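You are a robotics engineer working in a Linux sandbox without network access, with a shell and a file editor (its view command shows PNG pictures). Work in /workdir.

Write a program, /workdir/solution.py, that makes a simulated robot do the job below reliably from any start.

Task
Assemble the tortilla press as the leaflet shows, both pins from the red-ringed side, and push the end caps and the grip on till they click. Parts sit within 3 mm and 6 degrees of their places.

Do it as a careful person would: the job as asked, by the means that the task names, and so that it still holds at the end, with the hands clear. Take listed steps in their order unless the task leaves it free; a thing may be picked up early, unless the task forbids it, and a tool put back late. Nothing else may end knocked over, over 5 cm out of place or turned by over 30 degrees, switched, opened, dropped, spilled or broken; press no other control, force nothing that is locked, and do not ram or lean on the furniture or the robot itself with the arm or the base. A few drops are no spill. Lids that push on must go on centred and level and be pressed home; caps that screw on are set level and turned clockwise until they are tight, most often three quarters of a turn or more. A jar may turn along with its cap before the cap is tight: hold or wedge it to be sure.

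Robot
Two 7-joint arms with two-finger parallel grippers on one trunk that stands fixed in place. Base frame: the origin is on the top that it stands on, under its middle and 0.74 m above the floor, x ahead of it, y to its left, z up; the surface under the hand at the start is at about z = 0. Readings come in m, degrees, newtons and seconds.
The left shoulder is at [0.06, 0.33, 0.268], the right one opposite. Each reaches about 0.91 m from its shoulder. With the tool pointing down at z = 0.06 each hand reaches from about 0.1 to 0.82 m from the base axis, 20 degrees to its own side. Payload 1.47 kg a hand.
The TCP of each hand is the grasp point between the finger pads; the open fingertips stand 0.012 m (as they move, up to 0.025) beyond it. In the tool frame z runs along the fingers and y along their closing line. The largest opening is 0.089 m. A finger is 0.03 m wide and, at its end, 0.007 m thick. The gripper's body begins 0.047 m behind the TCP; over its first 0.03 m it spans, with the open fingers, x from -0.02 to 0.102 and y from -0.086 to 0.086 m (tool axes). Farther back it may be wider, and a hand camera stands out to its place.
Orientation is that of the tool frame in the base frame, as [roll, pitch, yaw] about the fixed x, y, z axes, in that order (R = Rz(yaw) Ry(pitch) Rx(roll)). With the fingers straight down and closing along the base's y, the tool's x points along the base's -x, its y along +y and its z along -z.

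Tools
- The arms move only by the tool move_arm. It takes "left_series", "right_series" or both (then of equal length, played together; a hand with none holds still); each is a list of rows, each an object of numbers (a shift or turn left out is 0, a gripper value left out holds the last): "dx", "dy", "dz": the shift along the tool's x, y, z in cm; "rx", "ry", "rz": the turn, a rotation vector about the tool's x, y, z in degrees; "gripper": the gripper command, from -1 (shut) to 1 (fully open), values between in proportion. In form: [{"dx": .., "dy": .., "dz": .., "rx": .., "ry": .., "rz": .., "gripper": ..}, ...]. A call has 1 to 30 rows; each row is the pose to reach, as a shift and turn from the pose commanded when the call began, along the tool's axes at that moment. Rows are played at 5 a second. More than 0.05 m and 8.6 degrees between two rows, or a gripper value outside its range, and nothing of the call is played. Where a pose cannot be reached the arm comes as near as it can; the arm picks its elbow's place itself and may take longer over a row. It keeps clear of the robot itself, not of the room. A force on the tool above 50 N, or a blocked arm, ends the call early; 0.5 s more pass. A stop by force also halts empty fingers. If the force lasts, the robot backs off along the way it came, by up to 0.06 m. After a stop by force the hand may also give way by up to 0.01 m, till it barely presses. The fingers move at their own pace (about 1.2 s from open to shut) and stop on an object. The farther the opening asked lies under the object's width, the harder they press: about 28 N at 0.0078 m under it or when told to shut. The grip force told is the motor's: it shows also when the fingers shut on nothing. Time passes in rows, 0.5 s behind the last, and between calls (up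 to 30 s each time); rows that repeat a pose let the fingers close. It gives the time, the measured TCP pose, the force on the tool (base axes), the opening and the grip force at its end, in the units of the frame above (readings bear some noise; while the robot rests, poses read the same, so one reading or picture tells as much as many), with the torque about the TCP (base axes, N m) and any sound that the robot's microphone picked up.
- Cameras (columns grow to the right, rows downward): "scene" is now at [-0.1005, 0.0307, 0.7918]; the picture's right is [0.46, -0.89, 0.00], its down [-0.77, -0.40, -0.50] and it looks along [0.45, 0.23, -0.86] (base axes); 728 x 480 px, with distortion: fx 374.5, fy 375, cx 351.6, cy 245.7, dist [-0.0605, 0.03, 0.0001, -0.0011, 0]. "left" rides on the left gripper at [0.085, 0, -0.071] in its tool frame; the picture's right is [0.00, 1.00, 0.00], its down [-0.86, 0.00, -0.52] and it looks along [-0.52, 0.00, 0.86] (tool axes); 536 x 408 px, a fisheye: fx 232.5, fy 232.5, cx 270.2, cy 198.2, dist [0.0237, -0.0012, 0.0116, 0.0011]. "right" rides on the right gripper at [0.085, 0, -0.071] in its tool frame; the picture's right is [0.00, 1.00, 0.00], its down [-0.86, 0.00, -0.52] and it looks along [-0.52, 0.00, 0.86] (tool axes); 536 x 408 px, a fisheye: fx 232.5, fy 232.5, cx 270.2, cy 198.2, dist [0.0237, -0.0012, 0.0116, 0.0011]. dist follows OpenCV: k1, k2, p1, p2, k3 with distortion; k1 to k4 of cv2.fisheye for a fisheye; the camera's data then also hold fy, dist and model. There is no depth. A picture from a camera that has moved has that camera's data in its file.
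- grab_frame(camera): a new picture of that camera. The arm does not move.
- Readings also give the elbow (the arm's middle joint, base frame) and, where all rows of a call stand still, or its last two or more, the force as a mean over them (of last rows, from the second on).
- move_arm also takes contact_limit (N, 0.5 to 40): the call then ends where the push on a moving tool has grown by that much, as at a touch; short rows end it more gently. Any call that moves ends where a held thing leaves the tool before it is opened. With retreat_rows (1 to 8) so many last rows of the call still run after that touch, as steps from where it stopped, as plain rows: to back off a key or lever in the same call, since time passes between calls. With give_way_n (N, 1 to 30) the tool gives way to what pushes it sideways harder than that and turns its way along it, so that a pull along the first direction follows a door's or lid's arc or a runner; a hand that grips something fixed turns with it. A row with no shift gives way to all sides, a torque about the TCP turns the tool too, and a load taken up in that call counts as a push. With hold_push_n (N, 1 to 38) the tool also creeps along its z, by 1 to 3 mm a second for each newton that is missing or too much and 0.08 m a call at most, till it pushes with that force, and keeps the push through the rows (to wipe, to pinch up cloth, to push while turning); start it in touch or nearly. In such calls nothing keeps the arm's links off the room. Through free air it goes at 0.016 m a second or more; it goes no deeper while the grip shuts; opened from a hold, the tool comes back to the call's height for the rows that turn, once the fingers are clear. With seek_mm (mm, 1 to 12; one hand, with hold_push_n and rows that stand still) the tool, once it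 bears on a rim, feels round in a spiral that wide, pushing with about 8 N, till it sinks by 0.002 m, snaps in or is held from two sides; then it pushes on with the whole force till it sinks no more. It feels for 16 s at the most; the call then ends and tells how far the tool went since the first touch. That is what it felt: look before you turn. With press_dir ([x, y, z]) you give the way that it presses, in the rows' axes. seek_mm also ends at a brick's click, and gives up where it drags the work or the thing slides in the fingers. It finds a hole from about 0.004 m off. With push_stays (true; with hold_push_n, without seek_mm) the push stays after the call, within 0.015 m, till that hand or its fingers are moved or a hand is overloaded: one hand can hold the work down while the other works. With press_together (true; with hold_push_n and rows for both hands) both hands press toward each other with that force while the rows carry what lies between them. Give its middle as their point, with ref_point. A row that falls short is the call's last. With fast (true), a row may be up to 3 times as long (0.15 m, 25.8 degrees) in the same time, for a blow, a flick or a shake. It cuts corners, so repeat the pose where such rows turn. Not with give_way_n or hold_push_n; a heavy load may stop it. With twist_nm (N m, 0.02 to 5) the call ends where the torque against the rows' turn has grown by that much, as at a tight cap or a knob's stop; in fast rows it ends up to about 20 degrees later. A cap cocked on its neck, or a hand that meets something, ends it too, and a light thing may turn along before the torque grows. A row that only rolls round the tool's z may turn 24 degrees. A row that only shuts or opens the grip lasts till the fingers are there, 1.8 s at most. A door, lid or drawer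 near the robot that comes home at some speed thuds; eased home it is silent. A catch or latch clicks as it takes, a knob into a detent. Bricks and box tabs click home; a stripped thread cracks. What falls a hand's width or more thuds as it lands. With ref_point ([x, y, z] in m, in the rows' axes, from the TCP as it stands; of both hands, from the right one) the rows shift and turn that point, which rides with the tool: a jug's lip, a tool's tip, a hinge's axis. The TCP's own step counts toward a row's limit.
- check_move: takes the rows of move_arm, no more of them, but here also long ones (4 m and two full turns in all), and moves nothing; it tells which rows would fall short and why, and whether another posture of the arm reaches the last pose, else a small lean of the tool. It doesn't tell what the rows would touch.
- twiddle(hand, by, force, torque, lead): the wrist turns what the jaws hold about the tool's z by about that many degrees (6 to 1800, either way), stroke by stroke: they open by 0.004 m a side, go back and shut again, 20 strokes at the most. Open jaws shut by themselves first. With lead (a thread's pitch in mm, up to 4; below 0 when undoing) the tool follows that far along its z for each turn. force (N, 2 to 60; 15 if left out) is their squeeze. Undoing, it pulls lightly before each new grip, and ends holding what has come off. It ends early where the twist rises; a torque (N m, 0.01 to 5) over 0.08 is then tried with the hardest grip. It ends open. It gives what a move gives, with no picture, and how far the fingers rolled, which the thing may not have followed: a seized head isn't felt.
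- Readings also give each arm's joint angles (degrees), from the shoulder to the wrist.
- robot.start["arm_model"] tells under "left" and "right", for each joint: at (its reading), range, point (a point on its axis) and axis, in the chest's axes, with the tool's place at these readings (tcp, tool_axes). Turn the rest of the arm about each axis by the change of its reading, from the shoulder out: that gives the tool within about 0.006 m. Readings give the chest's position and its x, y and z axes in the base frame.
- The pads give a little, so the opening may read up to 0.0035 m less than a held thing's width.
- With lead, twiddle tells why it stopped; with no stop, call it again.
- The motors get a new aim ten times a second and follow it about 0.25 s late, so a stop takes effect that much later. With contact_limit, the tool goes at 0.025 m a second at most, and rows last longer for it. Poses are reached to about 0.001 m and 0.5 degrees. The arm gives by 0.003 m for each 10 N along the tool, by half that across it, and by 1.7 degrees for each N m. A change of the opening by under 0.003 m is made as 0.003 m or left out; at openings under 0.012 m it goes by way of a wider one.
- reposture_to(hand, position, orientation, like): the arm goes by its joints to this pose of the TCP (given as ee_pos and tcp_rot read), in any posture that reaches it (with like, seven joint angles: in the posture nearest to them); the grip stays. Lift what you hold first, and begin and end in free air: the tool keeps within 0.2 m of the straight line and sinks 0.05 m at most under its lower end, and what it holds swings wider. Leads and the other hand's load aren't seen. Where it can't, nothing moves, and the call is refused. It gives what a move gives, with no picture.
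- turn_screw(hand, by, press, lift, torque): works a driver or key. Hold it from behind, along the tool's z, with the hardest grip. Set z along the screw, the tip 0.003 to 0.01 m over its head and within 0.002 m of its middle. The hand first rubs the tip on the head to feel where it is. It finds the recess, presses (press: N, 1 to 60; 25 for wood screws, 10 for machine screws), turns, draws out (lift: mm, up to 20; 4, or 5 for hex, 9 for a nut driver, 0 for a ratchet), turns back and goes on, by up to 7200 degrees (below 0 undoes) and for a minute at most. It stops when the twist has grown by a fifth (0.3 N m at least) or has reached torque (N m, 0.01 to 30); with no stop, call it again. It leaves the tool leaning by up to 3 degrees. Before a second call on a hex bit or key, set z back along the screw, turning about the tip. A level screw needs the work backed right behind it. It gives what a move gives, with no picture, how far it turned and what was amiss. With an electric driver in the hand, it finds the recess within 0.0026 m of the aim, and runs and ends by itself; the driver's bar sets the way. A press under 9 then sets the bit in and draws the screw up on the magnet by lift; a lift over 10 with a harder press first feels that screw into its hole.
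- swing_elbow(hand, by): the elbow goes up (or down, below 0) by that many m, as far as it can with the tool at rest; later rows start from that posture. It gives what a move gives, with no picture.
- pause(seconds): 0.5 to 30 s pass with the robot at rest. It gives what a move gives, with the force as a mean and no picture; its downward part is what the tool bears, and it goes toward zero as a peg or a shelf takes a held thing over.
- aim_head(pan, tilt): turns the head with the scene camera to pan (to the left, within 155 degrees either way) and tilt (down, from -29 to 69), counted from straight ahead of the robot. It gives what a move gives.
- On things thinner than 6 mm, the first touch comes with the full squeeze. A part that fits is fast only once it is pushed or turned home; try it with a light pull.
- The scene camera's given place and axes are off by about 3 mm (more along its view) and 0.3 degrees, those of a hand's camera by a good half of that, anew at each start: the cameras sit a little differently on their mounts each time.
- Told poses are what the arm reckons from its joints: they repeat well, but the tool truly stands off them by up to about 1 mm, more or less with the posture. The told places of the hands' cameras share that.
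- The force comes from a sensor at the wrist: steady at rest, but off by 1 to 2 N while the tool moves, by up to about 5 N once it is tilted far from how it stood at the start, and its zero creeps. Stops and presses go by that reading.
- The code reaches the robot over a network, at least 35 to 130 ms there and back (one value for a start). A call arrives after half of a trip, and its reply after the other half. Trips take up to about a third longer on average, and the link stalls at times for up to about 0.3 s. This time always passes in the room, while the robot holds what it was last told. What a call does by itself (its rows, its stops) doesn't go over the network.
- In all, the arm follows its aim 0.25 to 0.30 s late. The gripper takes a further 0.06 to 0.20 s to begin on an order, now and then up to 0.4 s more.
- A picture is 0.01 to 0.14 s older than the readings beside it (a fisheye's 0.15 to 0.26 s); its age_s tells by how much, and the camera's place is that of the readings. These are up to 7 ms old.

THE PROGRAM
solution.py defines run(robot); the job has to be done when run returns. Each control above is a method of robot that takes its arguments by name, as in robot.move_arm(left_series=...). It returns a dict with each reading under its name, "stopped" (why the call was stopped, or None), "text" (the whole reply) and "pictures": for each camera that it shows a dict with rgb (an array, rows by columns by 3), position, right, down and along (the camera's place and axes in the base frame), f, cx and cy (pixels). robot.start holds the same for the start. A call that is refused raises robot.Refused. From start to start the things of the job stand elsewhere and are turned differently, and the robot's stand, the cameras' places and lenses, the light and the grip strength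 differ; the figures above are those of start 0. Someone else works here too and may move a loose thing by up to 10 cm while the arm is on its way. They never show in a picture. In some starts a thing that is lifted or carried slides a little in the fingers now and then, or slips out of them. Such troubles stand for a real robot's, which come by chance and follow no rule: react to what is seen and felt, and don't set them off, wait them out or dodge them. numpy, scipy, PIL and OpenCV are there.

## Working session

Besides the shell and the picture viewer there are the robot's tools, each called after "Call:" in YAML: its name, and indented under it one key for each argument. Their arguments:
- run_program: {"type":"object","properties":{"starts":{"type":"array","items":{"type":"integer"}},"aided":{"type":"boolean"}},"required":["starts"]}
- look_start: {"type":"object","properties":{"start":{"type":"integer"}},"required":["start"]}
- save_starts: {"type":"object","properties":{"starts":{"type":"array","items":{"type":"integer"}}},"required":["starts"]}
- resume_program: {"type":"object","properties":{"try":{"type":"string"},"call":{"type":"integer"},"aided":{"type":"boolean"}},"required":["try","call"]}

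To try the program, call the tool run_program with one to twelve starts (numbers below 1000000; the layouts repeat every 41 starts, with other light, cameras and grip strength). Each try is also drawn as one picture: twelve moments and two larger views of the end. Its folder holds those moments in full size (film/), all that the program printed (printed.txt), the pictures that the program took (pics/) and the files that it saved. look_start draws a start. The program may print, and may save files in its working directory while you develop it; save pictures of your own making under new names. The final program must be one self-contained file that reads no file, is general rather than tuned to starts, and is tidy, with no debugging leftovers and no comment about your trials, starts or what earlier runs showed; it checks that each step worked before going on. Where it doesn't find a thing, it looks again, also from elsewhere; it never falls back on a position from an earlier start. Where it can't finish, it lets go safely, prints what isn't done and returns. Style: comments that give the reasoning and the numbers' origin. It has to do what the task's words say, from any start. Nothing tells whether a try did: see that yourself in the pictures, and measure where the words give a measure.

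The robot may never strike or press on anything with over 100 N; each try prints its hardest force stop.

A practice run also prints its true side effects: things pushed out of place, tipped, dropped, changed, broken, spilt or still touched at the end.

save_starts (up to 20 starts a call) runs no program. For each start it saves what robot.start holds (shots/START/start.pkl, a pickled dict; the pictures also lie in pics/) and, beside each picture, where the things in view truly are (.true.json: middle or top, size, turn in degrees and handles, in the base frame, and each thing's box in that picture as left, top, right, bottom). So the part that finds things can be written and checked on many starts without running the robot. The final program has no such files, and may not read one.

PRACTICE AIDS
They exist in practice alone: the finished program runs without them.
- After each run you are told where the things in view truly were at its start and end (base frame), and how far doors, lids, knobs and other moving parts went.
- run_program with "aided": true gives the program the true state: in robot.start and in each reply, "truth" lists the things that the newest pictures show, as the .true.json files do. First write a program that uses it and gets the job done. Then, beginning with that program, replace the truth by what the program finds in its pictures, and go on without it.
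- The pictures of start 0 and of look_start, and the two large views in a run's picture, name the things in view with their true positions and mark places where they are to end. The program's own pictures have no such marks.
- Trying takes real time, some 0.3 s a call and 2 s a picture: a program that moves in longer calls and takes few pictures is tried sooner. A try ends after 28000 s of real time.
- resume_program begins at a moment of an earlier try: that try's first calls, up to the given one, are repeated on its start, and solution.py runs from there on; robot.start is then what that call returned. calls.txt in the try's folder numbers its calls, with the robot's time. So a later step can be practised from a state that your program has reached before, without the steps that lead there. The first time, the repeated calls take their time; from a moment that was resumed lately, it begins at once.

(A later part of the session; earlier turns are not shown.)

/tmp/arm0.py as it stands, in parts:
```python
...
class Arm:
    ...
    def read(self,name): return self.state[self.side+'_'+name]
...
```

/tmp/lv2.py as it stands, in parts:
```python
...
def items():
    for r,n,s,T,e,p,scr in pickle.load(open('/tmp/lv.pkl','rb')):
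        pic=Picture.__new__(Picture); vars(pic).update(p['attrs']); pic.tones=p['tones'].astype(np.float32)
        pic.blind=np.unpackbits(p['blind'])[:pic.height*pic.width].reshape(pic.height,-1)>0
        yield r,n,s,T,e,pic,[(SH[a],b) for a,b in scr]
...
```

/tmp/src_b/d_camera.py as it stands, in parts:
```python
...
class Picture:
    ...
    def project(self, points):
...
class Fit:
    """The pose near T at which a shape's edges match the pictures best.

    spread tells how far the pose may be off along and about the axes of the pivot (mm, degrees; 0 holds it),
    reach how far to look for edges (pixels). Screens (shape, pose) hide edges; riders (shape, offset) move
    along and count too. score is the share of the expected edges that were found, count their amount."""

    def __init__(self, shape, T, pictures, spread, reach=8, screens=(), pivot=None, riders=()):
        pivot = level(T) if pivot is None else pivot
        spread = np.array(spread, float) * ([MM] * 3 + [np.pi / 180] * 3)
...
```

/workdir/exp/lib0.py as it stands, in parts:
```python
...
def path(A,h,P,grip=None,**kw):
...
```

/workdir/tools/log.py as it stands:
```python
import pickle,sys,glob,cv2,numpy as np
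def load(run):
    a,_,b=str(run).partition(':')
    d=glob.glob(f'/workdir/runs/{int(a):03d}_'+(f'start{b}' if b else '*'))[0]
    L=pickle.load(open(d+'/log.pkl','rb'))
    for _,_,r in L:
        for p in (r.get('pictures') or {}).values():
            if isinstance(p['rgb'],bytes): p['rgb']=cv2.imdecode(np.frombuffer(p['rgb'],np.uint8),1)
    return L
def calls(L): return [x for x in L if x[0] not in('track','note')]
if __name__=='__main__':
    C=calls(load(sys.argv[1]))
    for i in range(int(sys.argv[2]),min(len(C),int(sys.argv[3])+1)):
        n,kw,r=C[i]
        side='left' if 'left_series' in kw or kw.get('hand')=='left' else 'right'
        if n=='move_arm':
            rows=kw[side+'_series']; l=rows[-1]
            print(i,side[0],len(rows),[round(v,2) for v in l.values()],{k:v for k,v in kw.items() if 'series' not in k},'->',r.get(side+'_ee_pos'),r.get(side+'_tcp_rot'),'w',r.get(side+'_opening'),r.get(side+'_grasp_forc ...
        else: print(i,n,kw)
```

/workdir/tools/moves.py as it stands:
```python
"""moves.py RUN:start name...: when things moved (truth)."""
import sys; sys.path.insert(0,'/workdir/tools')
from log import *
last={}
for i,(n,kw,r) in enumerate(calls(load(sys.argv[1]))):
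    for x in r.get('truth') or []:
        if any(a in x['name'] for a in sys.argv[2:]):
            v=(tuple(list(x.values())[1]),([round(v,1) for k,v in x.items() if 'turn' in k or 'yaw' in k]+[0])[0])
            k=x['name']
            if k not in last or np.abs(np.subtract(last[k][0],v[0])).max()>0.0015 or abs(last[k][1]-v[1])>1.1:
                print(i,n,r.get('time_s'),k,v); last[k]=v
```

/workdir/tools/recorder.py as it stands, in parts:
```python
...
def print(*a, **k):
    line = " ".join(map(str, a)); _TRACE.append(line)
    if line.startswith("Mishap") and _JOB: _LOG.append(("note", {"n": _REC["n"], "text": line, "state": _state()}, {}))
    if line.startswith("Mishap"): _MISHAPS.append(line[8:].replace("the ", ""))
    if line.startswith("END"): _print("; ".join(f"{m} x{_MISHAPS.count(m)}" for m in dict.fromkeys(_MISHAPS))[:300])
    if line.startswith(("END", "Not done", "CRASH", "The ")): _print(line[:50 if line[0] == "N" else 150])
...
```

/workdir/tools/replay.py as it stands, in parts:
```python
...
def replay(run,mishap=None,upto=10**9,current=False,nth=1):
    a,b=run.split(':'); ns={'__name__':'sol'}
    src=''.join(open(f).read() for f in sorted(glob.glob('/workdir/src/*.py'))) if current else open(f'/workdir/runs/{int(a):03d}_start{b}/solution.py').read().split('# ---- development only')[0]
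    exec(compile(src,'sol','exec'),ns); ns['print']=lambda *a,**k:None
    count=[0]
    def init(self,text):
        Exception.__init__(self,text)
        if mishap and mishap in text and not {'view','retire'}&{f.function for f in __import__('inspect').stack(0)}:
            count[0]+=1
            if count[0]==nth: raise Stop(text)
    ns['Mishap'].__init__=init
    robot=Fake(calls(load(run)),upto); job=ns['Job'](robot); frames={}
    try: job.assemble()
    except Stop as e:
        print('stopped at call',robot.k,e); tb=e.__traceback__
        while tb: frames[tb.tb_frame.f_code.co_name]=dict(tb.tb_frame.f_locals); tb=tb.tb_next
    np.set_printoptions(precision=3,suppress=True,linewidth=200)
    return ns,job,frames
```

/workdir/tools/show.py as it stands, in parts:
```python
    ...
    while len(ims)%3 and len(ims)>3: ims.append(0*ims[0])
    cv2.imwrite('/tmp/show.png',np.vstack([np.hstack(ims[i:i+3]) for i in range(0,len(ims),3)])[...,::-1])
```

```bash
cd /workdir; export OMP_NUM_THREADS=1 OPENBLAS_NUM_THREADS=1; cat tools/t3.py | head -40; for s in 27 33 48 51; do echo "=== $s"; grep -n -B7 -A3 "^Mishap" runs/024_start$s/trace.txt | grep -v "seated\|swing" | cut -c1-135; done
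```

```text
import sys; sys.path.insert(0,'/workdir/tools')
from offline import *
def lean(G): return int(round(np.degrees(np.arccos(-G[2,2]))))
def do(room,pl,part,seat):
    w=pl.direct(part,seat); h=pl.holds(part); txt=''
    if not w or w[0][0]>2.5:
        r=pl.lay_aside(part,seat,h[:6]) if h else None
        if r and (not w or r[0]+1<w[0][0]):
            txt=f'T{r[1][0]}{lean(r[2])}>'; part.put(r[3]); w=pl.direct(part,seat)
    txt=f'{part.name}:'+txt+(f'{w[0][1][0]}{lean(w[0][2])}({w[0][0]:.1f})' if w else 'FAIL'+('seat' if h else 'pick'))
    part.put(room.base.pose@seat.pose,room.base); return txt
for s in map(int,sys.argv[1:]):
    t=time.time()
    try: room=true_room(s,np.random.default_rng(s))
    except IndexError: print(s,'missing truth'); continue
    if any(p.offset is None for p in room.parts): print(s,'missing truth'); continue
    pl=Planner(room); li,pa,le,gr,p1,p2,c1,c2=room.parts
    out=[do(room,pl,li,LINER_SEAT),do(room,pl,pa,PLATE_SEAT)]
    B=room.base.pose; way=pl.work_place()
    if way:
        room.base.put(way[2][-1]); out.append(f'TOW{way[0][0]} {np.round((room.base.pose-B)[:2,3]*100)} {wrap(yaw_of(room.base.pose)-yaw_of(B)):.0f}')
    for part,seat in((p1,PIN_SEATS[0]),(c1,CAP_SEATS[0]),(le,LEVER_SEAT),(p2,PIN_SEATS[1]),(c2,CAP_SEATS[1]),(gr,GRIP_SEAT)): out.append(do(room,pl,part,seat))
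    out.append('sq %.1f %.1f'%tuple(min(pl.working(side,q,OPEN).min() for side in SHOULDER) for q in SQUEEZES))
    print(s,B[:2,3].round(2),' '.join(out),f'{time.time()-t:.0f}s',flush=True)
=== 27
19-   #36 track base True 0.86/0.86/0.86 n=403 d=(-0.1 -0.2 -0.1 | 0.0 0.0 -0.0)
20-   #36 track liner True 0.96/0.96/0.96 n=188 d=(-1.2 -0.6 -0.4 | 0.0 0.0 0.2)
22-#36 t=80.8 pick plate left lean 0 at (518.0 278.4 0.0 | 0.0 0.0 -133.5)
23-   #38 track plate True 0.93/0.93/0.93 n=338 d=(-0.5 0.2 0.0 | 0.0 0.0 -0.0)
24-   #39 t=88.2 l lim=6 F=[-1.8, -0.1, 3.5] w=0.0304 
25-   #42 t=91.8 l lim=None F=[0.1, 0.1, -0.5] w=0.0 LEFT
26:Mishap: the plate slipped out of the fingers
27-#42 t=91.8 recover 
28-#44 t=94.8 inspect plate
29-   #46 search plate(518.5 279.0 0.0 | 0.0 0.0 -133.6)
--
57-   #70 track plate held True 0.86/0.86/0.87 n=315 d=(0.1 0.1 -0.0 | -0.6 -0.0 -0.0)
58-   #70 track base True 0.79/0.79/0.78 n=88 d=(0.4 0.1 -0.0 | 0.0 0.0 0.2)
59-   #71 t=133.5 l lim=5 F=[0.1, -0.1, -4.8] w=0.0161 
60-   #72 t=136.1 l lim=7 F=[-1.8, -1.5, -4.3] w=0.0161 TOUCH
61-   #73 t=137.9 l lim=7 F=[-0.9, -0.3, -5.0] w=0.0161 TOUCH
62-   lowered to 3.2
63-   #74 t=140.0 l lim=10 F=[-0.6, -0.2, -4.7] w=0.0161 
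64:Mishap: the plate stopped above its seat
65-#74 t=140.0 recover 
66-#75 t=141.3 lay left
67-   #77 track plate held True 0.92/0.92/0.92 n=320 d=(-0.4 -0.1 -0.1 | -1.0 -0.0 0.0)
--
176-   #205 track base True 0.81/0.81/0.81 n=233 d=(0.1 0.1 -0.0 | 0.0 0.0 -0.0)
177-   #205 track lever True 0.81/0.81/0.81 n=171 d=(0.4 1.0 -0.1 | 0.0 0.0 -0.1)
180-#205 t=422.7 pick pin right lean 24 at (116.4 -231.0 19.5 | 0.0 0.0 46.0)
181-   #209 track pin True 0.61/0.62/0.63 n=50 d=(-0.4 -0.1 0.0 | 0.0 0.0 -0.2)
182-   #210 t=436.0 r lim=6 F=[-0.1, -0.1, 0.8] w=0.0341 TOUCH
183:Mishap: the fingers met something on their way down to the pin
184-#210 t=436.0 recover 
185-#211 t=437.7 review 
186-#211 t=437.7 inspect pin
=== 33
25-   #65 track base True 0.92/0.92/0.92 n=407 d=(-0.2 -0.4 0.3 | 0.0 0.0 -0.0)
26-   #65 track liner True 0.88/0.89/0.91 n=196 d=(-1.1 -0.2 0.1 | 0.0 0.0 0.3)
28-#65 t=131.4 pick plate left lean 35 at (120.0 483.3 0.0 | 0.0 0.0 -91.9)
29-   #67 track plate True 0.93/0.93/0.93 n=290 d=(-1.1 0.6 0.0 | 0.0 0.0 -0.0)
30-   #68 t=139.7 l lim=6 F=[-0.3, 0.2, 1.4] w=0.03 
31-   #71 t=143.2 l lim=None F=[0.2, -0.2, 0.3] w=0.0 LEFT
32:Mishap: the plate slipped out of the fingers
33-#71 t=143.2 recover 
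34-#73 t=145.9 inspect plate
35-   #75 search plate(121.9 482.2 0.0 | 0.0 0.0 -93.0)
--
110-   #161 t=333.2 l lim=4 F=[0.3, 0.2, 0.3] w=0.0888 
111-   #162 t=338.8 l lim=None F=[-0.5, 4.5, 5.0] w=0.0813 heard=snap
112-#166 t=343.1 pick lever left lean 0 at (504.7 529.9 8.0 | 0.0 0.0 -91.0)
113-   #168 track lever True 0.98/0.98/0.98 n=169 d=(-1.1 -0.1 0.0 | 0.0 0.0 0.0)
114-   #169 t=352.0 l lim=6 F=[-0.1, 0.4, 0.2] w=0.026 
115-#172 t=355.8 present left
116-   #173 t=357.1 l lim=None F=[-0.5, 0.1, -0.2] w=0.0 LEFT
117:Mishap: the lever slipped out of the fingers
118-#173 t=357.1 recover 
119-#174 t=358.5 inspect lever
120-   #176 search lever(481.4 520.2 8.0 | 0.0 0.0 -90.5)
121-   #178 search lever(483.6 520.5 8.0 | 0.0 0.0 -90.6)
122-#178 t=362.5 pick lever left lean 0 at (483.6 520.5 8.0 | 0.0 0.0 -90.6)
123-   #180 track lever True 0.98/0.98/0.98 n=168 d=(1.0 -0.9 0.0 | 0.0 0.0 -0.0)
124-   #181 t=367.9 l lim=6 F=[0.1, 0.7, 0.4] w=0.0256 TOUCH
125:Mishap: the fingers met something on their way down to the lever
126-#181 t=367.9 recover 
127-#182 t=369.6 review 
128-#182 t=369.6 inspect lever
=== 48
93-   #119 track cap True 1.00/1.00/1.00 n=42 d=(1.4 0.4 0.1 | 0.0 0.0 -0.1)
94-   #120 t=253.0 l lim=6 F=[-0.8, -0.4, 1.5] w=0.0348 
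95-#123 t=256.8 present left
96-   #125 track cap held True 0.91/0.91/0.97 n=25 d=(-0.6 0.0 1.1 | -0.0 -0.4 0.0)
97-   #125 track base True 0.95/0.95/0.95 n=92 d=(1.3 0.6 0.0 | 0.0 0.0 -0.0)
98-   #126 t=262.8 l lim=5 F=[-0.6, -0.9, 1.2] w=0.0207 
99-   #127 track cap held None 1.00/1.00 n=12 d=(0.0 0.0 0.0 | 0.0 0.0 0.0)
100:Mishap: the cap doesn't sit in the fingers as it should
101-#127 t=262.8 recover 
103-#128 t=264.4 present left
104-   #130 track cap held True 0.98/0.98/0.99 n=25 d=(-0.1 0.0 -0.0 | -0.0 -0.0 0.0)
105-   #130 track base True 0.95/0.95/0.95 n=102 d=(-0.1 -0.3 0.0 | 0.0 0.0 -0.1)
106-   #131 t=269.1 l lim=5 F=[-0.6, -0.7, 1.2] w=0.0207 
107-   #132 track cap held None 1.00/1.00 n=12 d=(0.0 0.0 0.0 | 0.0 0.0 0.0)
108:Mishap: the cap doesn't sit in the fingers as it should
109-#132 t=269.1 recover 
110-#133 t=270.6 lay left
111-   #135 track cap held True 1.00/1.00/1.00 n=25 d=(-0.1 -0.0 0.0 | 0.0 -0.0 -0.0)
--
148-   #174 track base True 0.84/0.84/0.84 n=186 d=(-0.1 0.2 -0.0 | 0.0 0.0 -0.0)
149-   #175 t=339.6 l lim=5 F=[-0.5, -0.2, -0.9] w=0.0118 
150-   #176 t=342.2 l lim=4 F=[-0.4, -0.2, -0.5] w=0.0118 
151-   lowered to -4.0
152-   #179 track base True 0.85/0.84/0.84 n=223 d=(-0.1 0.0 -0.1 | 0.0 0.0 -0.0)
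153-   #179 track lever True 0.71/0.74/0.76 n=173 d=(-0.2 2.4 -0.3 | 0.0 0.0 -0.1)
155:Mishap: the lever isn't quite in its place
156-#179 t=344.9 recover 
157-#179 t=344.9 pick lever left lean 0 at (411.0 149.4 62.4 | 0.0 0.0 -79.5)
158-   #181 track lever True 0.73/0.73/0.73 n=169 d=(0.0 0.4 0.0 | 0.0 0.0 -0.0)
=== 51
126-   #144 t=287.0 r lim=5 F=[0.5, 0.0, -0.2] w=0.0191 
127-   #145 track pin held True 0.80/0.80/0.82 n=46 d=(0.1 -0.0 -0.1 | 0.0 0.1 -0.0)
128-   #145 track base True 0.85/0.85/0.85 n=147 d=(-0.1 0.1 0.0 | 0.0 0.0 -0.1)
129-   #146 t=288.7 r lim=5 F=[0.5, 0.0, -0.3] w=0.0191 
130-   #147 t=290.2 r lim=5 F=[0.6, 0.2, -0.5] w=0.0191 TOUCH
131-   short by 59.1
132-   #148 t=291.6 r lim=10 F=[0.5, 0.0, -0.4] w=0.0191 
133:Mishap: the pin didn't go through
134-#148 t=291.6 recover 
136-#149 t=293.3 present right
```

```bash
cd /workdir; export OMP_NUM_THREADS=1 OPENBLAS_NUM_THREADS=1; sed -n '30,90p' runs/024_start27/trace.txt | grep -v "swing\|track base" | cut -c1-120; echo; sed -n '96,150p' runs/024_start51/trace.txt | grep -v "swing" | cut -c1-120
```

```text
#46 t=96.3 pick plate left lean 0 at (518.5 279.0 0.0 | 0.0 0.0 -133.6)
   #48 track plate True 0.92/0.92/0.92 n=339 d=(0.4 -0.0 0.0 | 0.0 0.0 0.0)
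   #49 t=102.6 l lim=6 F=[0.8, -0.2, 0.7] w=0.0296 
#52 t=106.5 present left
   #54 track plate held True 0.90/0.90/0.90 n=298 d=(-0.4 0.0 -1.0 | 0.0 -0.0 -0.0)
   #55 t=112.9 l lim=5 F=[0.2, -0.1, -4.4] w=0.0161 
   #56 track plate held True 0.90/0.90/0.89 n=298 d=(-0.0 0.0 -0.0 | -0.0 0.0 0.0)
   #57 t=115.8 l lim=5 F=[-0.1, -0.4, -4.8] w=0.0161 
   #58 t=117.7 l lim=7 F=[-0.1, -0.3, -4.9] w=0.0161 TOUCH
   #59 t=119.1 l lim=7 F=[0.2, -0.8, -3.1] w=0.0161 TOUCH
   lowered to 8.8
   #60 t=121.0 l lim=10 F=[0.1, -0.3, -4.8] w=0.0161 
   #61 track plate held True 0.37/0.79/0.88 n=304 d=(-0.0 -1.0 -3.8 | -4.7 -0.0 -0.0)
   #62 t=122.9 l lim=5 F=[-0.2, -0.1, -5.0] w=0.0161 
   #63 track plate held True 0.89/0.89/0.89 n=304 d=(0.0 0.0 -0.0 | -0.0 -0.0 -0.0)
   #64 t=124.7 l lim=5 F=[0.0, -0.2, -5.3] w=0.0161 
   #65 t=126.7 l lim=7 F=[0.7, -0.3, -2.9] w=0.0161 TOUCH
   #66 t=128.1 l lim=7 F=[2.1, 0.7, -2.8] w=0.0161 TOUCH
   lowered to 7.8
   #67 t=130.0 l lim=10 F=[-0.2, -0.4, -5.1] w=0.0161 
   #68 track plate held True 0.56/0.83/0.87 n=317 d=(0.8 -1.7 -0.5 | -2.8 -0.0 -0.0)
   #69 t=131.7 l lim=5 F=[0.0, 0.1, -4.8] w=0.0161 
   #70 track plate held True 0.86/0.86/0.87 n=315 d=(0.1 0.1 -0.0 | -0.6 -0.0 -0.0)
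   #71 t=133.5 l lim=5 F=[0.1, -0.1, -4.8] w=0.0161 
   #72 t=136.1 l lim=7 F=[-1.8, -1.5, -4.3] w=0.0161 TOUCH
   #73 t=137.9 l lim=7 F=[-0.9, -0.3, -5.0] w=0.0161 TOUCH
   lowered to 3.2
   #74 t=140.0 l lim=10 F=[-0.6, -0.2, -4.7] w=0.0161 
Mishap: the plate stopped above its seat
#74 t=140.0 recover 
#75 t=141.3 lay left
   #77 track plate held True 0.92/0.92/0.92 n=320 d=(-0.4 -0.1 -0.1 | -1.0 -0.0 0.0)
   #78 t=148.6 l lim=7 F=[0.1, -0.6, -1.8] w=0.0161 TOUCH
   lowered to -0.0
#80 t=151.4 pick plate left lean 0 at (518.2 278.7 0.0 | 0.0 0.0 -133.6)
   #82 track plate True 0.92/0.92/0.92 n=342 d=(-0.6 1.7 0.0 | 0.0 0.0 0.0)
   #83 t=156.1 l lim=6 F=[0.4, -0.4, 0.2] w=0.0296 
#86 t=160.0 present left
   #88 track plate held True 0.89/0.89/0.89 n=297 d=(-0.3 -0.4 -1.0 | 0.2 0.0 -0.0)
   #89 t=166.3 l lim=5 F=[0.0, -0.6, -4.7] w=0.0161 
   #90 track plate held True 0.89/0.89/0.89 n=297 d=(-0.1 -0.0 -0.0 | 0.1 0.0 -0.0)
   #91 t=168.1 l lim=5 F=[0.3, -0.7, -4.7] w=0.0161 
   #92 t=171.1 l lim=7 F=[0.1, -0.1, -3.2] w=0.0161 TOUCH
   lowered to -0.4
   #95 track plate True 0.82/0.82/0.82 n=340 d=(0.1 1.3 -0.2 | 0.0 0.0 0.1)
   seated plate True (0.1 1.3 -0.2 | 0.0 0.0 0.1)
#95 t=173.8 make_reachable 
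#95 t=173.8 inspect lever
   #98 unwind left [-90.5, 14.8, 123.3, 147.7, -18.4, 42.3, 4.2] [29.5, -10.1, 0.7, 139.7, 0.4, 50.6, 4.3]
   #100 search lever(632.1 378.1 8.0 | 0.0 0.0 -136.5)
#100 t=183.9 inspect grip

   #124 t=259.6 r lim=10 F=[0.4, 0.1, -0.4] w=0.0191 
   #125 track pin held True 0.67/0.67/0.69/0.68/0.35 n=43 d=(0.1 -0.1 -0.1 | 0.0 0.0 0.1)
   #125 track base True 0.86/0.86/0.85 n=129 d=(-0.1 0.3 0.1 | 0.0 0.0 0.0)
   #126 t=262.0 r lim=5 F=[0.4, 0.2, -0.4] w=0.0191 
   #127 track pin held True 0.71/0.72/0.72/0.72/0.32 n=42 d=(0.1 -0.0 -0.1 | -0.0 0.0 0.1)
   #127 track base True 0.80/0.81/0.80 n=145 d=(-0.2 -0.3 0.1 | 0.0 0.0 -0.2)
   #128 t=264.4 r lim=5 F=[0.6, -0.2, -0.4] w=0.0191 
   #129 t=267.9 r lim=5 F=[-1.3, 0.4, -0.7] w=0.0191 TOUCH
   short by 18.7
   #130 t=271.4 r lim=10 F=[0.3, 0.1, -0.4] w=0.0191 
   #131 track pin held True 0.67/0.67/0.68/0.69/0.37 n=44 d=(0.1 0.1 -0.2 | 0.0 0.0 -0.2)
   #131 track base True 0.81/0.82/0.81 n=143 d=(0.1 0.1 0.1 | 0.0 0.0 0.0)
   #132 t=273.7 r lim=5 F=[0.4, 0.1, -0.4] w=0.0191 
   #133 track pin held True 0.65/0.65/0.68/0.68/0.36 n=47 d=(0.1 -0.2 -0.1 | 0.0 -0.0 0.3)
   #133 track base True 0.83/0.82/0.82 n=112 d=(0.5 -0.2 0.1 | 0.0 0.0 0.1)
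   #134 t=275.9 r lim=5 F=[0.5, 0.0, -0.4] w=0.0191 
   #135 t=277.5 r lim=5 F=[0.5, 0.2, -0.4] w=0.0191 TOUCH
   short by 58.1
   #136 t=279.0 r lim=10 F=[0.7, 0.2, -0.5] w=0.0191 
   #137 track pin held True 0.75/0.76/0.78 n=46 d=(0.2 0.1 0.1 | -0.0 0.1 -0.1)
   #137 track base True 0.84/0.84/0.84 n=111 d=(-0.4 -0.3 0.1 | 0.0 0.0 0.0)
   #138 t=280.8 r lim=5 F=[0.6, 0.0, -0.5] w=0.0191 
   #139 track pin held True 0.76/0.75/0.78 n=46 d=(0.1 0.0 -0.0 | 0.0 0.1 -0.0)
   #139 track base True 0.86/0.86/0.85 n=145 d=(0.0 0.4 0.0 | 0.0 0.0 -0.1)
   #140 t=282.4 r lim=5 F=[0.4, 0.0, -0.3] w=0.0191 
   #141 t=283.9 r lim=5 F=[0.5, 0.2, -0.5] w=0.0191 TOUCH
   short by 59.4
   #142 t=285.4 r lim=10 F=[0.5, 0.2, -0.4] w=0.0191 
   #143 track pin held True 0.76/0.76/0.78 n=46 d=(0.1 0.0 -0.0 | 0.0 0.1 -0.0)
   #143 track base True 0.64/0.85/0.84 n=138 d=(-1.1 -0.3 0.1 | 0.0 0.0 -0.7)
   #144 t=287.0 r lim=5 F=[0.5, 0.0, -0.2] w=0.0191 
   #145 track pin held True 0.80/0.80/0.82 n=46 d=(0.1 -0.0 -0.1 | 0.0 0.1 -0.0)
   #145 track base True 0.85/0.85/0.85 n=147 d=(-0.1 0.1 0.0 | 0.0 0.0 -0.1)
   #146 t=288.7 r lim=5 F=[0.5, 0.0, -0.3] w=0.0191 
   #147 t=290.2 r lim=5 F=[0.6, 0.2, -0.5] w=0.0191 TOUCH
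   short by 59.1
   #148 t=291.6 r lim=10 F=[0.5, 0.0, -0.4] w=0.0191 
Mishap: the pin didn't go through
#148 t=291.6 recover 
   seated plate True (0.4 0.4 -0.4 | 0.0 0.0 -0.1)
#149 t=293.3 present right
   #151 track pin held True 0.83/0.84/0.88 n=46 d=(0.1 0.0 0.1 | 0.0 1.1 -0.1)
   #151 track base True 0.87/0.88/0.88 n=131 d=(-1.6 -0.7 0.0 | 0.0 0.0 -0.5)
   #152 t=298.4 r lim=5 F=[0.5, 0.0, -0.6] w=0.0191 
   #153 track pin held True 0.74/0.74/0.74/0.75/0.34 n=41 d=(0.1 -0.0 -0.0 | 0.0 0.1 -0.0)
   #153 track base True 0.84/0.84/0.84 n=114 d=(1.0 0.5 0.1 | 0.0 0.0 0.0)
   #154 t=300.7 r lim=5 F=[0.6, 0.0, -0.4] w=0.0191 
   #155 t=305.1 r lim=5 F=[0.7, -2.7, -0.6] w=0.0191 
   short by -0.1
   #158 track base True 0.82/0.82/0.82 n=257 d=(-0.5 -0.5 0.2 | 0.0 0.0 -0.0)
   #158 track pin True 0.90/0.90/0.92 n=29 d=(-0.9 0.1 -0.2 | 0.0 0.0 -0.2)
   seated pin True (-0.9 0.1 -0.2 | 0.0 0.0 -0.2)
   seated pin True (-0.9 0.1 -0.2 | 0.0 0.0 -0.2)
#158 t=307.8 pick cap left lean 12 at (280.4 -195.0 9.7 | 0.0 3.0 -123.9)
   #161 track cap True 0.98/0.98/0.98 n=40 d=(0.2 0.3 0.0 | -0.0 0.0 0.1)
```

```bash
cd /workdir; export OMP_NUM_THREADS=1 OPENBLAS_NUM_THREADS=1; python3 - <<'E'
import sys; sys.path.insert(0,'tools')
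from log import *
C=calls(load('24:27'))
for i in (52,53,55,57,58,59,60,64,65,66,72,73,90,91,92):
    r=C[i][2]
    print(i,r.get('left_ee_pos'),r.get('left_tcp_rot'),[(x['name'][-5:],x['centre'],x.get('yaw'),x.get('tilt')) for x in r['truth'] if x['name'] in('pressing plate','press liner','tortilla press base')])
C=calls(load('24:51'))
for i in (119,120,121,122,123,128,129,135,141,154,155):
    r=C[i][2]
    print(i,r.get('right_ee_pos'),r.get('right_tcp_rot'),[(x['name'][-5:],x['centre'],x.get('yaw'),x.get('tilt')) for x in r['truth'] if x['name'] in('pressing plate','press pin','tortilla press base') and x['centre'][2]>0.03])
E
sed -n '82,96p' runs/024_start51/trace.txt | cut -c1-120
```

```text
52 [0.5118, 0.2842, 0.077] [179.9, -0.3, -43.6] [(' base', [0.368, 0.123, 0.036], -133.0, 0), ('liner', [0.357, 0.112, 0.035], -133.0, 0), ('plate', [0.503, 0.293, 0.057], -134.0, 0)]
53 [0.3616, 0.1297, 0.118] [179.9, -0.1, -43.2] [(' base', [0.368, 0.123, 0.036], -133.0, 0), ('liner', [0.357, 0.112, 0.035], -133.0, 0), ('plate', [0.353, 0.138, 0.098], -133.0, 0)]
55 [0.3607, 0.1283, 0.0876] [179.9, 0.0, -42.7] [(' base', [0.368, 0.123, 0.036], -133.0, 0), ('liner', [0.357, 0.112, 0.035], -133.0, 0), ('plate', [0.352, 0.137, 0.067], -133.0, 0)]
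57 [0.3586, 0.1261, 0.0872] [179.9, 0.0, -41.4] [(' base', [0.368, 0.123, 0.036], -133.0, 0), ('liner', [0.357, 0.112, 0.035], -133.0, 0), ('plate', [0.35, 0.135, 0.067], -131.0, 0)]
58 [0.3583, 0.1267, 0.0723] [179.8, 0.2, -41.5] [(' base', [0.368, 0.123, 0.036], -133.0, 0), ('liner', [0.357, 0.112, 0.035], -133.0, 0), ('plate', [0.349, 0.135, 0.053], -131.0, 5)]
59 [0.3597, 0.127, 0.0702] [180.0, 0.5, -41.2] [(' base', [0.368, 0.123, 0.036], -133.0, 0), ('liner', [0.357, 0.112, 0.035], -133.0, 0), ('plate', [0.351, 0.135, 0.051], -131.0, 6)]
60 [0.3595, 0.1268, 0.0876] [180.0, -0.5, -41.2] [(' base', [0.368, 0.123, 0.036], -133.0, 0), ('liner', [0.357, 0.112, 0.035], -133.0, 0), ('plate', [0.351, 0.135, 0.065], -131.0, 5)]
64 [0.3599, 0.1297, 0.0899] [179.8, -4.7, -41.8] [(' base', [0.368, 0.123, 0.036], -133.0, 0), ('liner', [0.357, 0.112, 0.035], -133.0, 0), ('plate', [0.353, 0.137, 0.067], -132.0, 0)]
65 [0.3602, 0.1294, 0.0718] [180.0, -4.2, -42.5] [(' base', [0.368, 0.123, 0.036], -133.0, 0), ('liner', [0.357, 0.112, 0.035], -133.0, 0), ('plate', [0.353, 0.137, 0.05], -133.0, 5)]
66 [0.3607, 0.1308, 0.0722] [-180.0, -4.7, -41.8] [(' base', [0.368, 0.123, 0.036], -133.0, 0), ('liner', [0.357, 0.112, 0.035], -133.0, 0), ('plate', [0.353, 0.138, 0.05], -132.0, 5)]
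72 [0.36, 0.1291, 0.0677] [179.8, -8.5, -43.7] [(' base', [0.368, 0.123, 0.036], -133.0, 0), ('liner', [0.357, 0.112, 0.035], -133.0, 0), ('plate', [0.354, 0.136, 0.045], -134.0, 2)]
73 [0.361, 0.1314, 0.0675] [-180.0, -8.1, -43.7] [(' base', [0.368, 0.124, 0.036], -134.0, 0), ('liner', [0.357, 0.113, 0.035], -134.0, 0), ('plate', [0.355, 0.138, 0.045], -134.0, 2)]
90 None None [(' base', [0.368, 0.124, 0.036], -134.0, 0), ('liner', [0.357, 0.114, 0.035], -134.0, 0), ('plate', [0.352, 0.137, 0.067], -133.0, 0)]
91 [0.3623, 0.1283, 0.087] [179.9, 0.4, -43.5] [(' base', [0.368, 0.124, 0.036], -134.0, 0), ('liner', [0.357, 0.114, 0.035], -134.0, 0), ('plate', [0.353, 0.137, 0.067], -133.0, 0)]
92 [0.3634, 0.128, 0.0608] [179.9, 0.0, -43.7] [(' base', [0.368, 0.124, 0.036], -134.0, 0), ('liner', [0.357, 0.114, 0.035], -134.0, 0), ('plate', [0.355, 0.137, 0.041], -134.0, 0)]
119 None None [(' base', [0.279, 0.168, 0.036], -58.0, 0), ('plate', [0.263, 0.157, 0.041], -58.0, 0), ('s pin', [0.218, 0.047, 0.095], -148.0, 90)]
120 [0.2392, 0.0173, 0.0557] [179.7, 0.1, 121.5] [(' base', [0.279, 0.168, 0.036], -58.0, 0), ('plate', [0.263, 0.157, 0.041], -58.0, 0), ('s pin', [0.219, 0.049, 0.039], -148.0, 90)]
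121 None None [(' base', [0.279, 0.168, 0.036], -58.0, 0), ('plate', [0.263, 0.157, 0.041], -58.0, 0), ('s pin', [0.219, 0.049, 0.039], -148.0, 90)]
122 [0.2387, 0.0164, 0.0557] [-179.8, 0.2, 121.5] [(' base', [0.279, 0.168, 0.036], -58.0, 0), ('plate', [0.263, 0.157, 0.041], -58.0, 0), ('s pin', [0.218, 0.048, 0.039], -148.0, 90)]
123 [0.2083, 0.066, 0.0556] [-179.8, 0.2, 121.6] [(' base', [0.279, 0.168, 0.036], -58.0, 0), ('plate', [0.263, 0.157, 0.041], -58.0, 0), ('s pin', [0.188, 0.098, 0.039], -147.0, 90)]
128 [0.2388, 0.0172, 0.0546] [-180.0, -1.9, 121.2] [(' base', [0.279, 0.168, 0.036], -58.0, 0), ('plate', [0.263, 0.157, 0.041], -58.0, 0), ('s pin', [0.218, 0.049, 0.039], -138.0, 88)]
129 [0.2124, 0.0583, 0.0543] [-179.9, -2.1, 121.0] [(' base', [0.279, 0.168, 0.036], -58.0, 0), ('plate', [0.263, 0.157, 0.041], -58.0, 0), ('s pin', [0.192, 0.091, 0.039], -143.0, 89)]
135 [0.2332, 0.0258, 0.0578] [179.7, 2.8, 120.7] [(' base', [0.279, 0.168, 0.036], -58.0, 0), ('plate', [0.263, 0.157, 0.041], -58.0, 0), ('s pin', [0.213, 0.057, 0.04], -155.0, 92)]
141 [0.2347, 0.0234, 0.0544] [-179.7, -4.5, 121.1] [(' base', [0.279, 0.169, 0.036], -59.0, 0), ('plate', [0.262, 0.158, 0.041], -59.0, 0), ('s pin', [0.214, 0.056, 0.041], -126.0, 84)]
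154 [0.2333, 0.0201, 0.0573] [179.9, 2.1, 120.0] [(' base', [0.278, 0.17, 0.036], -60.0, 0), ('plate', [0.262, 0.159, 0.041], -60.0, 0), ('s pin', [0.214, 0.052, 0.04], -149.0, 90)]
155 [0.199, 0.0792, 0.0562] [-180.0, 2.2, 120.0] [(' base', [0.278, 0.17, 0.036], -60.0, 0), ('plate', [0.261, 0.159, 0.041], -60.0, 0), ('s pin', [0.18, 0.111, 0.039], -149.0, 90)]
   #110 track plate True 0.79/0.79/0.79 n=351 d=(0.4 0.4 -0.4 | 0.0 0.0 -0.1)
   seated plate True (0.4 0.4 -0.4 | 0.0 0.0 -0.1)
#110 t=229.2 pick pin right lean 0 at (472.9 -144.5 19.5 | 0.0 0.0 -89.4)
   #112 track pin True 0.89/0.91/0.91 n=60 d=(-0.6 0.1 0.0 | 0.0 0.0 1.1)
   #113 t=236.3 r lim=6 F=[0.5, -0.1, -0.1] w=0.0331 
#116 t=240.0 present right
   #119 track pin held True 0.80/0.80/0.83 n=46 d=(0.4 -0.0 0.6 | 0.0 0.1 0.1)
   #119 track base True 0.86/0.86/0.86 n=137 d=(-0.9 1.5 0.1 | 0.0 0.0 -0.2)
   #120 t=249.3 r lim=5 F=[0.3, -0.2, -0.1] w=0.0191 
   #121 track pin held True 0.65/0.65/0.67/0.67/0.36 n=43 d=(0.2 -0.1 0.0 | 0.0 0.1 0.1)
   #121 track base True 0.86/0.86/0.86 n=129 d=(0.8 -0.4 0.1 | 0.0 0.0 0.0)
   #122 t=251.7 r lim=5 F=[0.4, -0.1, -0.3] w=0.0191 
   #123 t=255.8 r lim=5 F=[-0.4, -0.6, 0.6] w=0.0191 TOUCH
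   short by 9.7
   #124 t=259.6 r lim=10 F=[0.4, 0.1, -0.4] w=0.0191 
```

```bash
cd /workdir; export OMP_NUM_THREADS=1 OPENBLAS_NUM_THREADS=1; grep -h "#5[46] track base" runs/024_start27/trace.txt; python3 tools/log.py 24:27 208 210 j | cut -c1-250; python3 tools/log.py 24:33 179 181 j | cut -c1-250; python3 tools/moves.py 24:33 "press lever" | sed -n 1,9p;  sed -n '186,200p' runs/024_start27/trace.txt | cut -c1-120; python3 - <<'E'
import sys; sys.path.insert(0,'tools')
from log import *
C=calls(load('24:27'))
for i in (208,210,211):
    print(i,[(x['name'][-5:],x['centre'],x.get('yaw'),x.get('tilt')) for x in C[i][2]['truth'] if 'pin' in x['name'] and x['centre'][2]<0.03])
print(C[210][2]['stopped'])
E
```

```text
   #54 track base True 0.82/0.82/0.82 n=62 d=(-0.0 1.1 -0.0 | 0.0 0.0 -0.0)
   #56 track base True 0.47/0.48/0.45/0.65/0.27 n=92 d=(2.7 -0.7 0.0 | 0.0 0.0 1.6)
208 r 1 [0.0, 0.0, -0.0, 0.0, 0.0, 0.0, -0.25] {} -> [0.1341, -0.212, 0.0849] [-179.8, -23.6, -133.8] w 0.0335 0.0 F [0.1, 0.0, -1.0] 433.1   [90.8, -43.7, -43.7, 170.5, -23.7, 71.1, -151.0]
209 grab_frame {'camera': 'right'}
210 r 12 [-1.94, -0.04, 4.54, -0.38, 0.39, 0.41] {'contact_limit': 6} -> [0.1346, -0.213, 0.0507] [-179.9, -24.2, -134.2] w 0.0341 0.3 F [-0.1, -0.1, 0.8] 436.0 stopped in row 10 (right hand): the force on the tool change  [93.7, -35.1, -50.1, 172.2,
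179 l 4 [2.7, -0.32, 7.88, 0.15, -0.03, 0.47, -0.42] {} -> [0.402, 0.5208, 0.0779] [179.9, 0.3, -0.5] w 0.0256 0.1 F [0.0, 0.1, 0.0] 364.8   [-33.2, 0.7, 4.1, 144.1, -0.2, 35.6, -29.6]
180 grab_frame {'camera': 'left'}
181 l 12 [-0.0, 0.0, 4.96, 0.16, 0.24, 0.01] {'contact_limit': 6} -> [0.4019, 0.5213, 0.0402] [-179.8, -0.1, -0.5] w 0.0256 0.0 F [0.1, 0.7, 0.4] 367.9 stopped in row 11 (left hand): the force on the tool changed  [-32.9, 6.6, 3.6, 145.4, -1.2, 27.8,
0 start 0.0 press lever ((0.39, 0.532, 0.008), -91.0)
172 move_arm 355.8 press lever ((0.39, 0.532, 0.053), -91.0)
173 move_arm 357.1 press lever ((0.368, 0.52, 0.008), -91.0)
181 move_arm 367.9 press lever ((0.311, 0.496, 0.008), -91.0)
192 move_arm 383.5 press lever ((0.311, 0.497, 0.053), -90.0)
193 move_arm 387.4 press lever ((0.335, 0.138, 0.093), -81.0)
195 move_arm 389.5 press lever ((0.332, 0.14, 0.087), -81.0)
197 move_arm 391.4 press lever ((0.332, 0.138, 0.087), -81.0)
198 move_arm 392.8 press lever ((0.333, 0.138, 0.079), -81.0)
#211 t=437.7 inspect pin
   #215 search pin(127.6 -217.6 19.5 | 0.0 0.0 -125.9)
#215 t=449.4 inspect cap
   #218 search cap(126.2 -77.6 9.7 | 0.0 3.0 66.9)
   hole -0.0002617836
   hole 0.7515482
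   seated lever True (0.4 1.0 -0.1 | 0.0 0.0 -0.1)
#223 t=468.2 pick pin left lean 24 at (127.6 -217.6 19.5 | 0.0 0.0 -125.9)
   #226 track pin True 0.52/0.58/0.82 n=69 d=(-1.0 0.5 0.0 | 0.0 0.0 -8.3)
   #229 track pin True 0.80/0.82/0.82 n=69 d=(-0.3 0.2 0.0 | 0.0 0.0 -0.6)
   #230 t=485.1 l lim=6 F=[-1.1, -0.3, -0.3] w=0.0335 
#233 t=489.0 present left
   #235 track pin held True 0.79/0.80/0.87 n=51 d=(0.1 0.1 -0.2 | -0.0 1.1 -0.7)
   #235 track base True 0.91/0.91/0.90 n=95 d=(0.4 -0.1 0.0 | 0.0 0.0 0.1)
   #236 t=494.8 l lim=5 F=[-0.4, -0.6, -0.7] w=0.0192 
208 [('s pin', [0.143, -0.204, 0.02], 136.0, 90), (' rest', [0.127, -0.178, 0.011], -134.0, 0)]
210 [('s pin', [0.143, -0.204, 0.02], 136.0, 90), (' rest', [0.127, -0.178, 0.011], -134.0, 0)]
211 [('s pin', [0.143, -0.204, 0.02], 136.0, 90), (' rest', [0.127, -0.178, 0.011], -134.0, 0)]
stopped in row 10 (right hand): the force on the tool changed by as much as was asked; the commanded pose now lies on the row's line, as far along as the tool got
```

```bash
cd /workdir; export OMP_NUM_THREADS=1 OPENBLAS_NUM_THREADS=1; grep -n "pin(" runs/024_start27/trace.txt | sed 's/base.*grip[^;]*;//' | cut -c1-170; cat > /tmp/c.py <<'E'
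import sys,re; sys.path.insert(0,'/workdir/tools')
from replay import *
ns={'__name__':'sol'}; exec(''.join(open(f).read() for f in sorted(glob.glob('/workdir/src/*.py'))),ns)
globals().update({k:v for k,v in ns.items() if k!='__name__'})
C=calls(load('24:27')); tiles=[]
idx=[int(m) for m in re.findall(r'#(\d+) search pin\(',open('/workdir/runs/024_start27/trace.txt').read())][:4]
for i in idx:
    d=list(C[i][2]['pictures'].values())[0]; p=Picture(d)
    u=p.project(np.array([[0.127,-0.179,0.02]]))[0]; S=2.5; W=200
    im=cv2.getRectSubPix(np.ascontiguousarray(d['rgb']),(W,W),tuple(map(float,u))); im=cv2.resize(im,None,fx=S,fy=S,interpolation=cv2.INTER_CUBIC)
    cv2.putText(im,str(i),(3,14),0,0.5,(255,255,0)); tiles.append(im)
cv2.imwrite('/tmp/show.png',np.hstack(tiles[:3])[...,::-1])
E
python3 /tmp/c.py; sed -n '100,194p' src/d_camera.py
```

```text
2:   #19 search  pin(86.8 -178.2 19.5 | 0.0 0.0 -135.9); pin(128.7 -218.3 19.5 | 0.0 0.0 -146.2); cap(157.3 -126.7 9.7 | 0.0 3.0 -146.7); cap(118.8 -92.3 9.7 | 0.0 3.0 -1
94:   #107 search pin(74.4 -190.8 19.5 | 0.0 0.0 45.1)
96:   #111 search pin(116.4 -231.0 19.5 | 0.0 0.0 46.0)
113:   #141 search pin(86.6 -178.9 19.5 | 0.0 0.0 -140.3)
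115:   #143 search pin(86.0 -178.1 19.5 | 0.0 0.0 -130.7)
187:   #215 search pin(127.6 -217.6 19.5 | 0.0 0.0 -125.9)
        return inside & ~blind[np.clip(v, 0, self.height - 1), np.clip(u, 0, self.width - 1)]

    @staticmethod
    def sample(image, pixels):
        grid = pixels.reshape(len(pixels), -1, 2).astype(np.float32)
        values = cv2.remap(image, grid, None, cv2.INTER_LINEAR, borderMode=cv2.BORDER_REPLICATE)
        return values.reshape(pixels.shape[:-1] + image.shape[2:])


class Edges:
    """The edges of a shape at pose T @ offset that show in a picture, with the picture's edges near each."""

    def __init__(self, picture, shape, T, reach, screens=(), offset=np.eye(4)):
        self.picture = picture
        eye, T = picture.frame[:3, 3], T @ offset
        index, outline = shape.edges_from(apply(inv(T), eye))
        points = apply(T, shape.points[index])
        pixels = picture.project(points)
        along = picture.project(points + 1e-4 * shape.tangents[index] @ T[:3, :3].T) - pixels
        keep = picture.shows(pixels)
        for other, place in screens:
            keep &= ~other.hides(apply(inv(place), eye), apply(inv(place), points), skin=-0.6 * MM)
        self.index, self.pixels, along = index[keep], pixels[keep], along[keep]
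        self.points = apply(offset, shape.points[self.index])
        # A sample counts by the picture length it stands for, up to 3 pixels.
        span = np.linalg.norm(along, axis=1) / 1e-4 * shape.length[self.index]
        self.weight = np.minimum(span / 3, 1) * np.where(outline[keep], 1.0, 0.6) * shape.trust[self.index]
        along = unit(along)
        self.normals = np.stack([-along[:, 1], along[:, 0]], 1)
        self.offsets = self.strength = np.zeros((len(self.index), 1))
        if len(self.index):
            self.search(along, reach)

    def search(self, along, reach):
        steps = np.arange(-2 * reach - 2, 2 * reach + 3) * 0.5
        grid = (self.pixels[:, None, None] + steps[None, :, None, None] * self.normals[:, None, None]
                + np.array([-1.0, 0.0, 1.0])[None, None, :, None] * along[:, None, None])
        profile = self.picture.sample(self.picture.tones, grid).mean(2)
        slope = np.linalg.norm(profile[:, 2:] - profile[:, :-2], axis=2)
        slope /= 20 + 0.8 * profile[:, 1:-1, 0].mean(1, keepdims=True)
        a, b, c = slope[:, :-2], slope[:, 1:-1], slope[:, 2:]
        peaks = np.where((b > a) & (b >= c), b, 0)
        places = steps[2:-2] + 0.25 * (c - a) / np.maximum(2 * b - a - c, 1e-9) * (peaks > 0)
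        best = np.argsort(-peaks, axis=1)[:, :4]
        self.offsets = np.take_along_axis(places, best, 1)
        # Grain and the seams of the wood stay under 2 % a pixel; 12 % is a clear edge.
        self.strength = np.clip((np.take_along_axis(peaks, best, 1) - 0.02) / 0.10, 0, 1.5)

    def miss(self, T):
        return np.sum((self.picture.project(apply(T, self.points)) - self.pixels) * self.normals, 1)

    def pull(self, T, blur):
        """Per sample: how far (pixels) the nearby edges pull, how surely, and how well one matches."""
        away = self.offsets - self.miss(T)[:, None]
        match = self.strength * np.exp(-0.5 * (away / blur) ** 2)
        total = match.sum(1)
        return np.sum(match * away, 1) / np.maximum(total, 1e-9), self.weight * total / (total + 0.15), total


class Fit:
    """The pose near T at which a shape's edges match the pictures best.

    spread tells how far the pose may be off along and about the axes of the pivot (mm, degrees; 0 holds it),
    reach how far to look for edges (pixels). Screens (shape, pose) hide edges; riders (shape, offset) move
    along and count too. score is the share of the expected edges that were found, count their amount."""

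    def __init__(self, shape, T, pictures, spread, reach=8, screens=(), pivot=None, riders=()):
        pivot = level(T) if pivot is None else pivot
        spread = np.array(spread, float) * ([MM] * 3 + [np.pi / 180] * 3)
        basis, held, bodies = np.diag(spread)[:, spread > 0], inv(pivot) @ T, [(shape, np.eye(4)), *riders]

        def place(x):
            return pivot @ pose(basis[:3] @ x, from_rotvec(basis[3:] @ x)) @ held

        def edges_near(T, reach):
            return [Edges(picture, own, T, reach, [*screens, *((s, T @ o) for s, o in bodies if o is not offset)], offset)
                    for picture in pictures for own, offset in bodies]

        x = np.zeros(basis.shape[1])
        for blur in [b for b in (8, 5, 3, 2) if b <= reach / 2] + [1.2, 0.7]:
            seen = edges_near(T, int(max(3, 2.2 * blur)))
            for _ in range(4):
                normal, push, nudged = np.eye(len(x)), -x, [place(x + d) for d in 1e-3 * np.eye(len(x))]
                for edges in seen:
                    away, weight, _ = edges.pull(T, blur)
                    here = edges.miss(T)
                    slope = np.stack([edges.miss(other) - here for other in nudged], 1) / 1e-3
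                    # Neighbouring samples err alike, so each counts as if it were 2 pixels off.
                    weighted = slope.T * weight / max(blur, 2.0) ** 2
                    normal, push = normal + weighted @ slope, push + weighted @ away
                x = x + np.linalg.solve(normal, push)
                T = place(x)
        self.pose, seen = T, edges_near(T, 3)
        self.count = sum(e.weight.sum() for e in seen)
        self.score = sum(e.weight @ np.minimum(e.pull(T, 0.9)[2], 1) for e in seen) / max(self.count, 1e-9)
```

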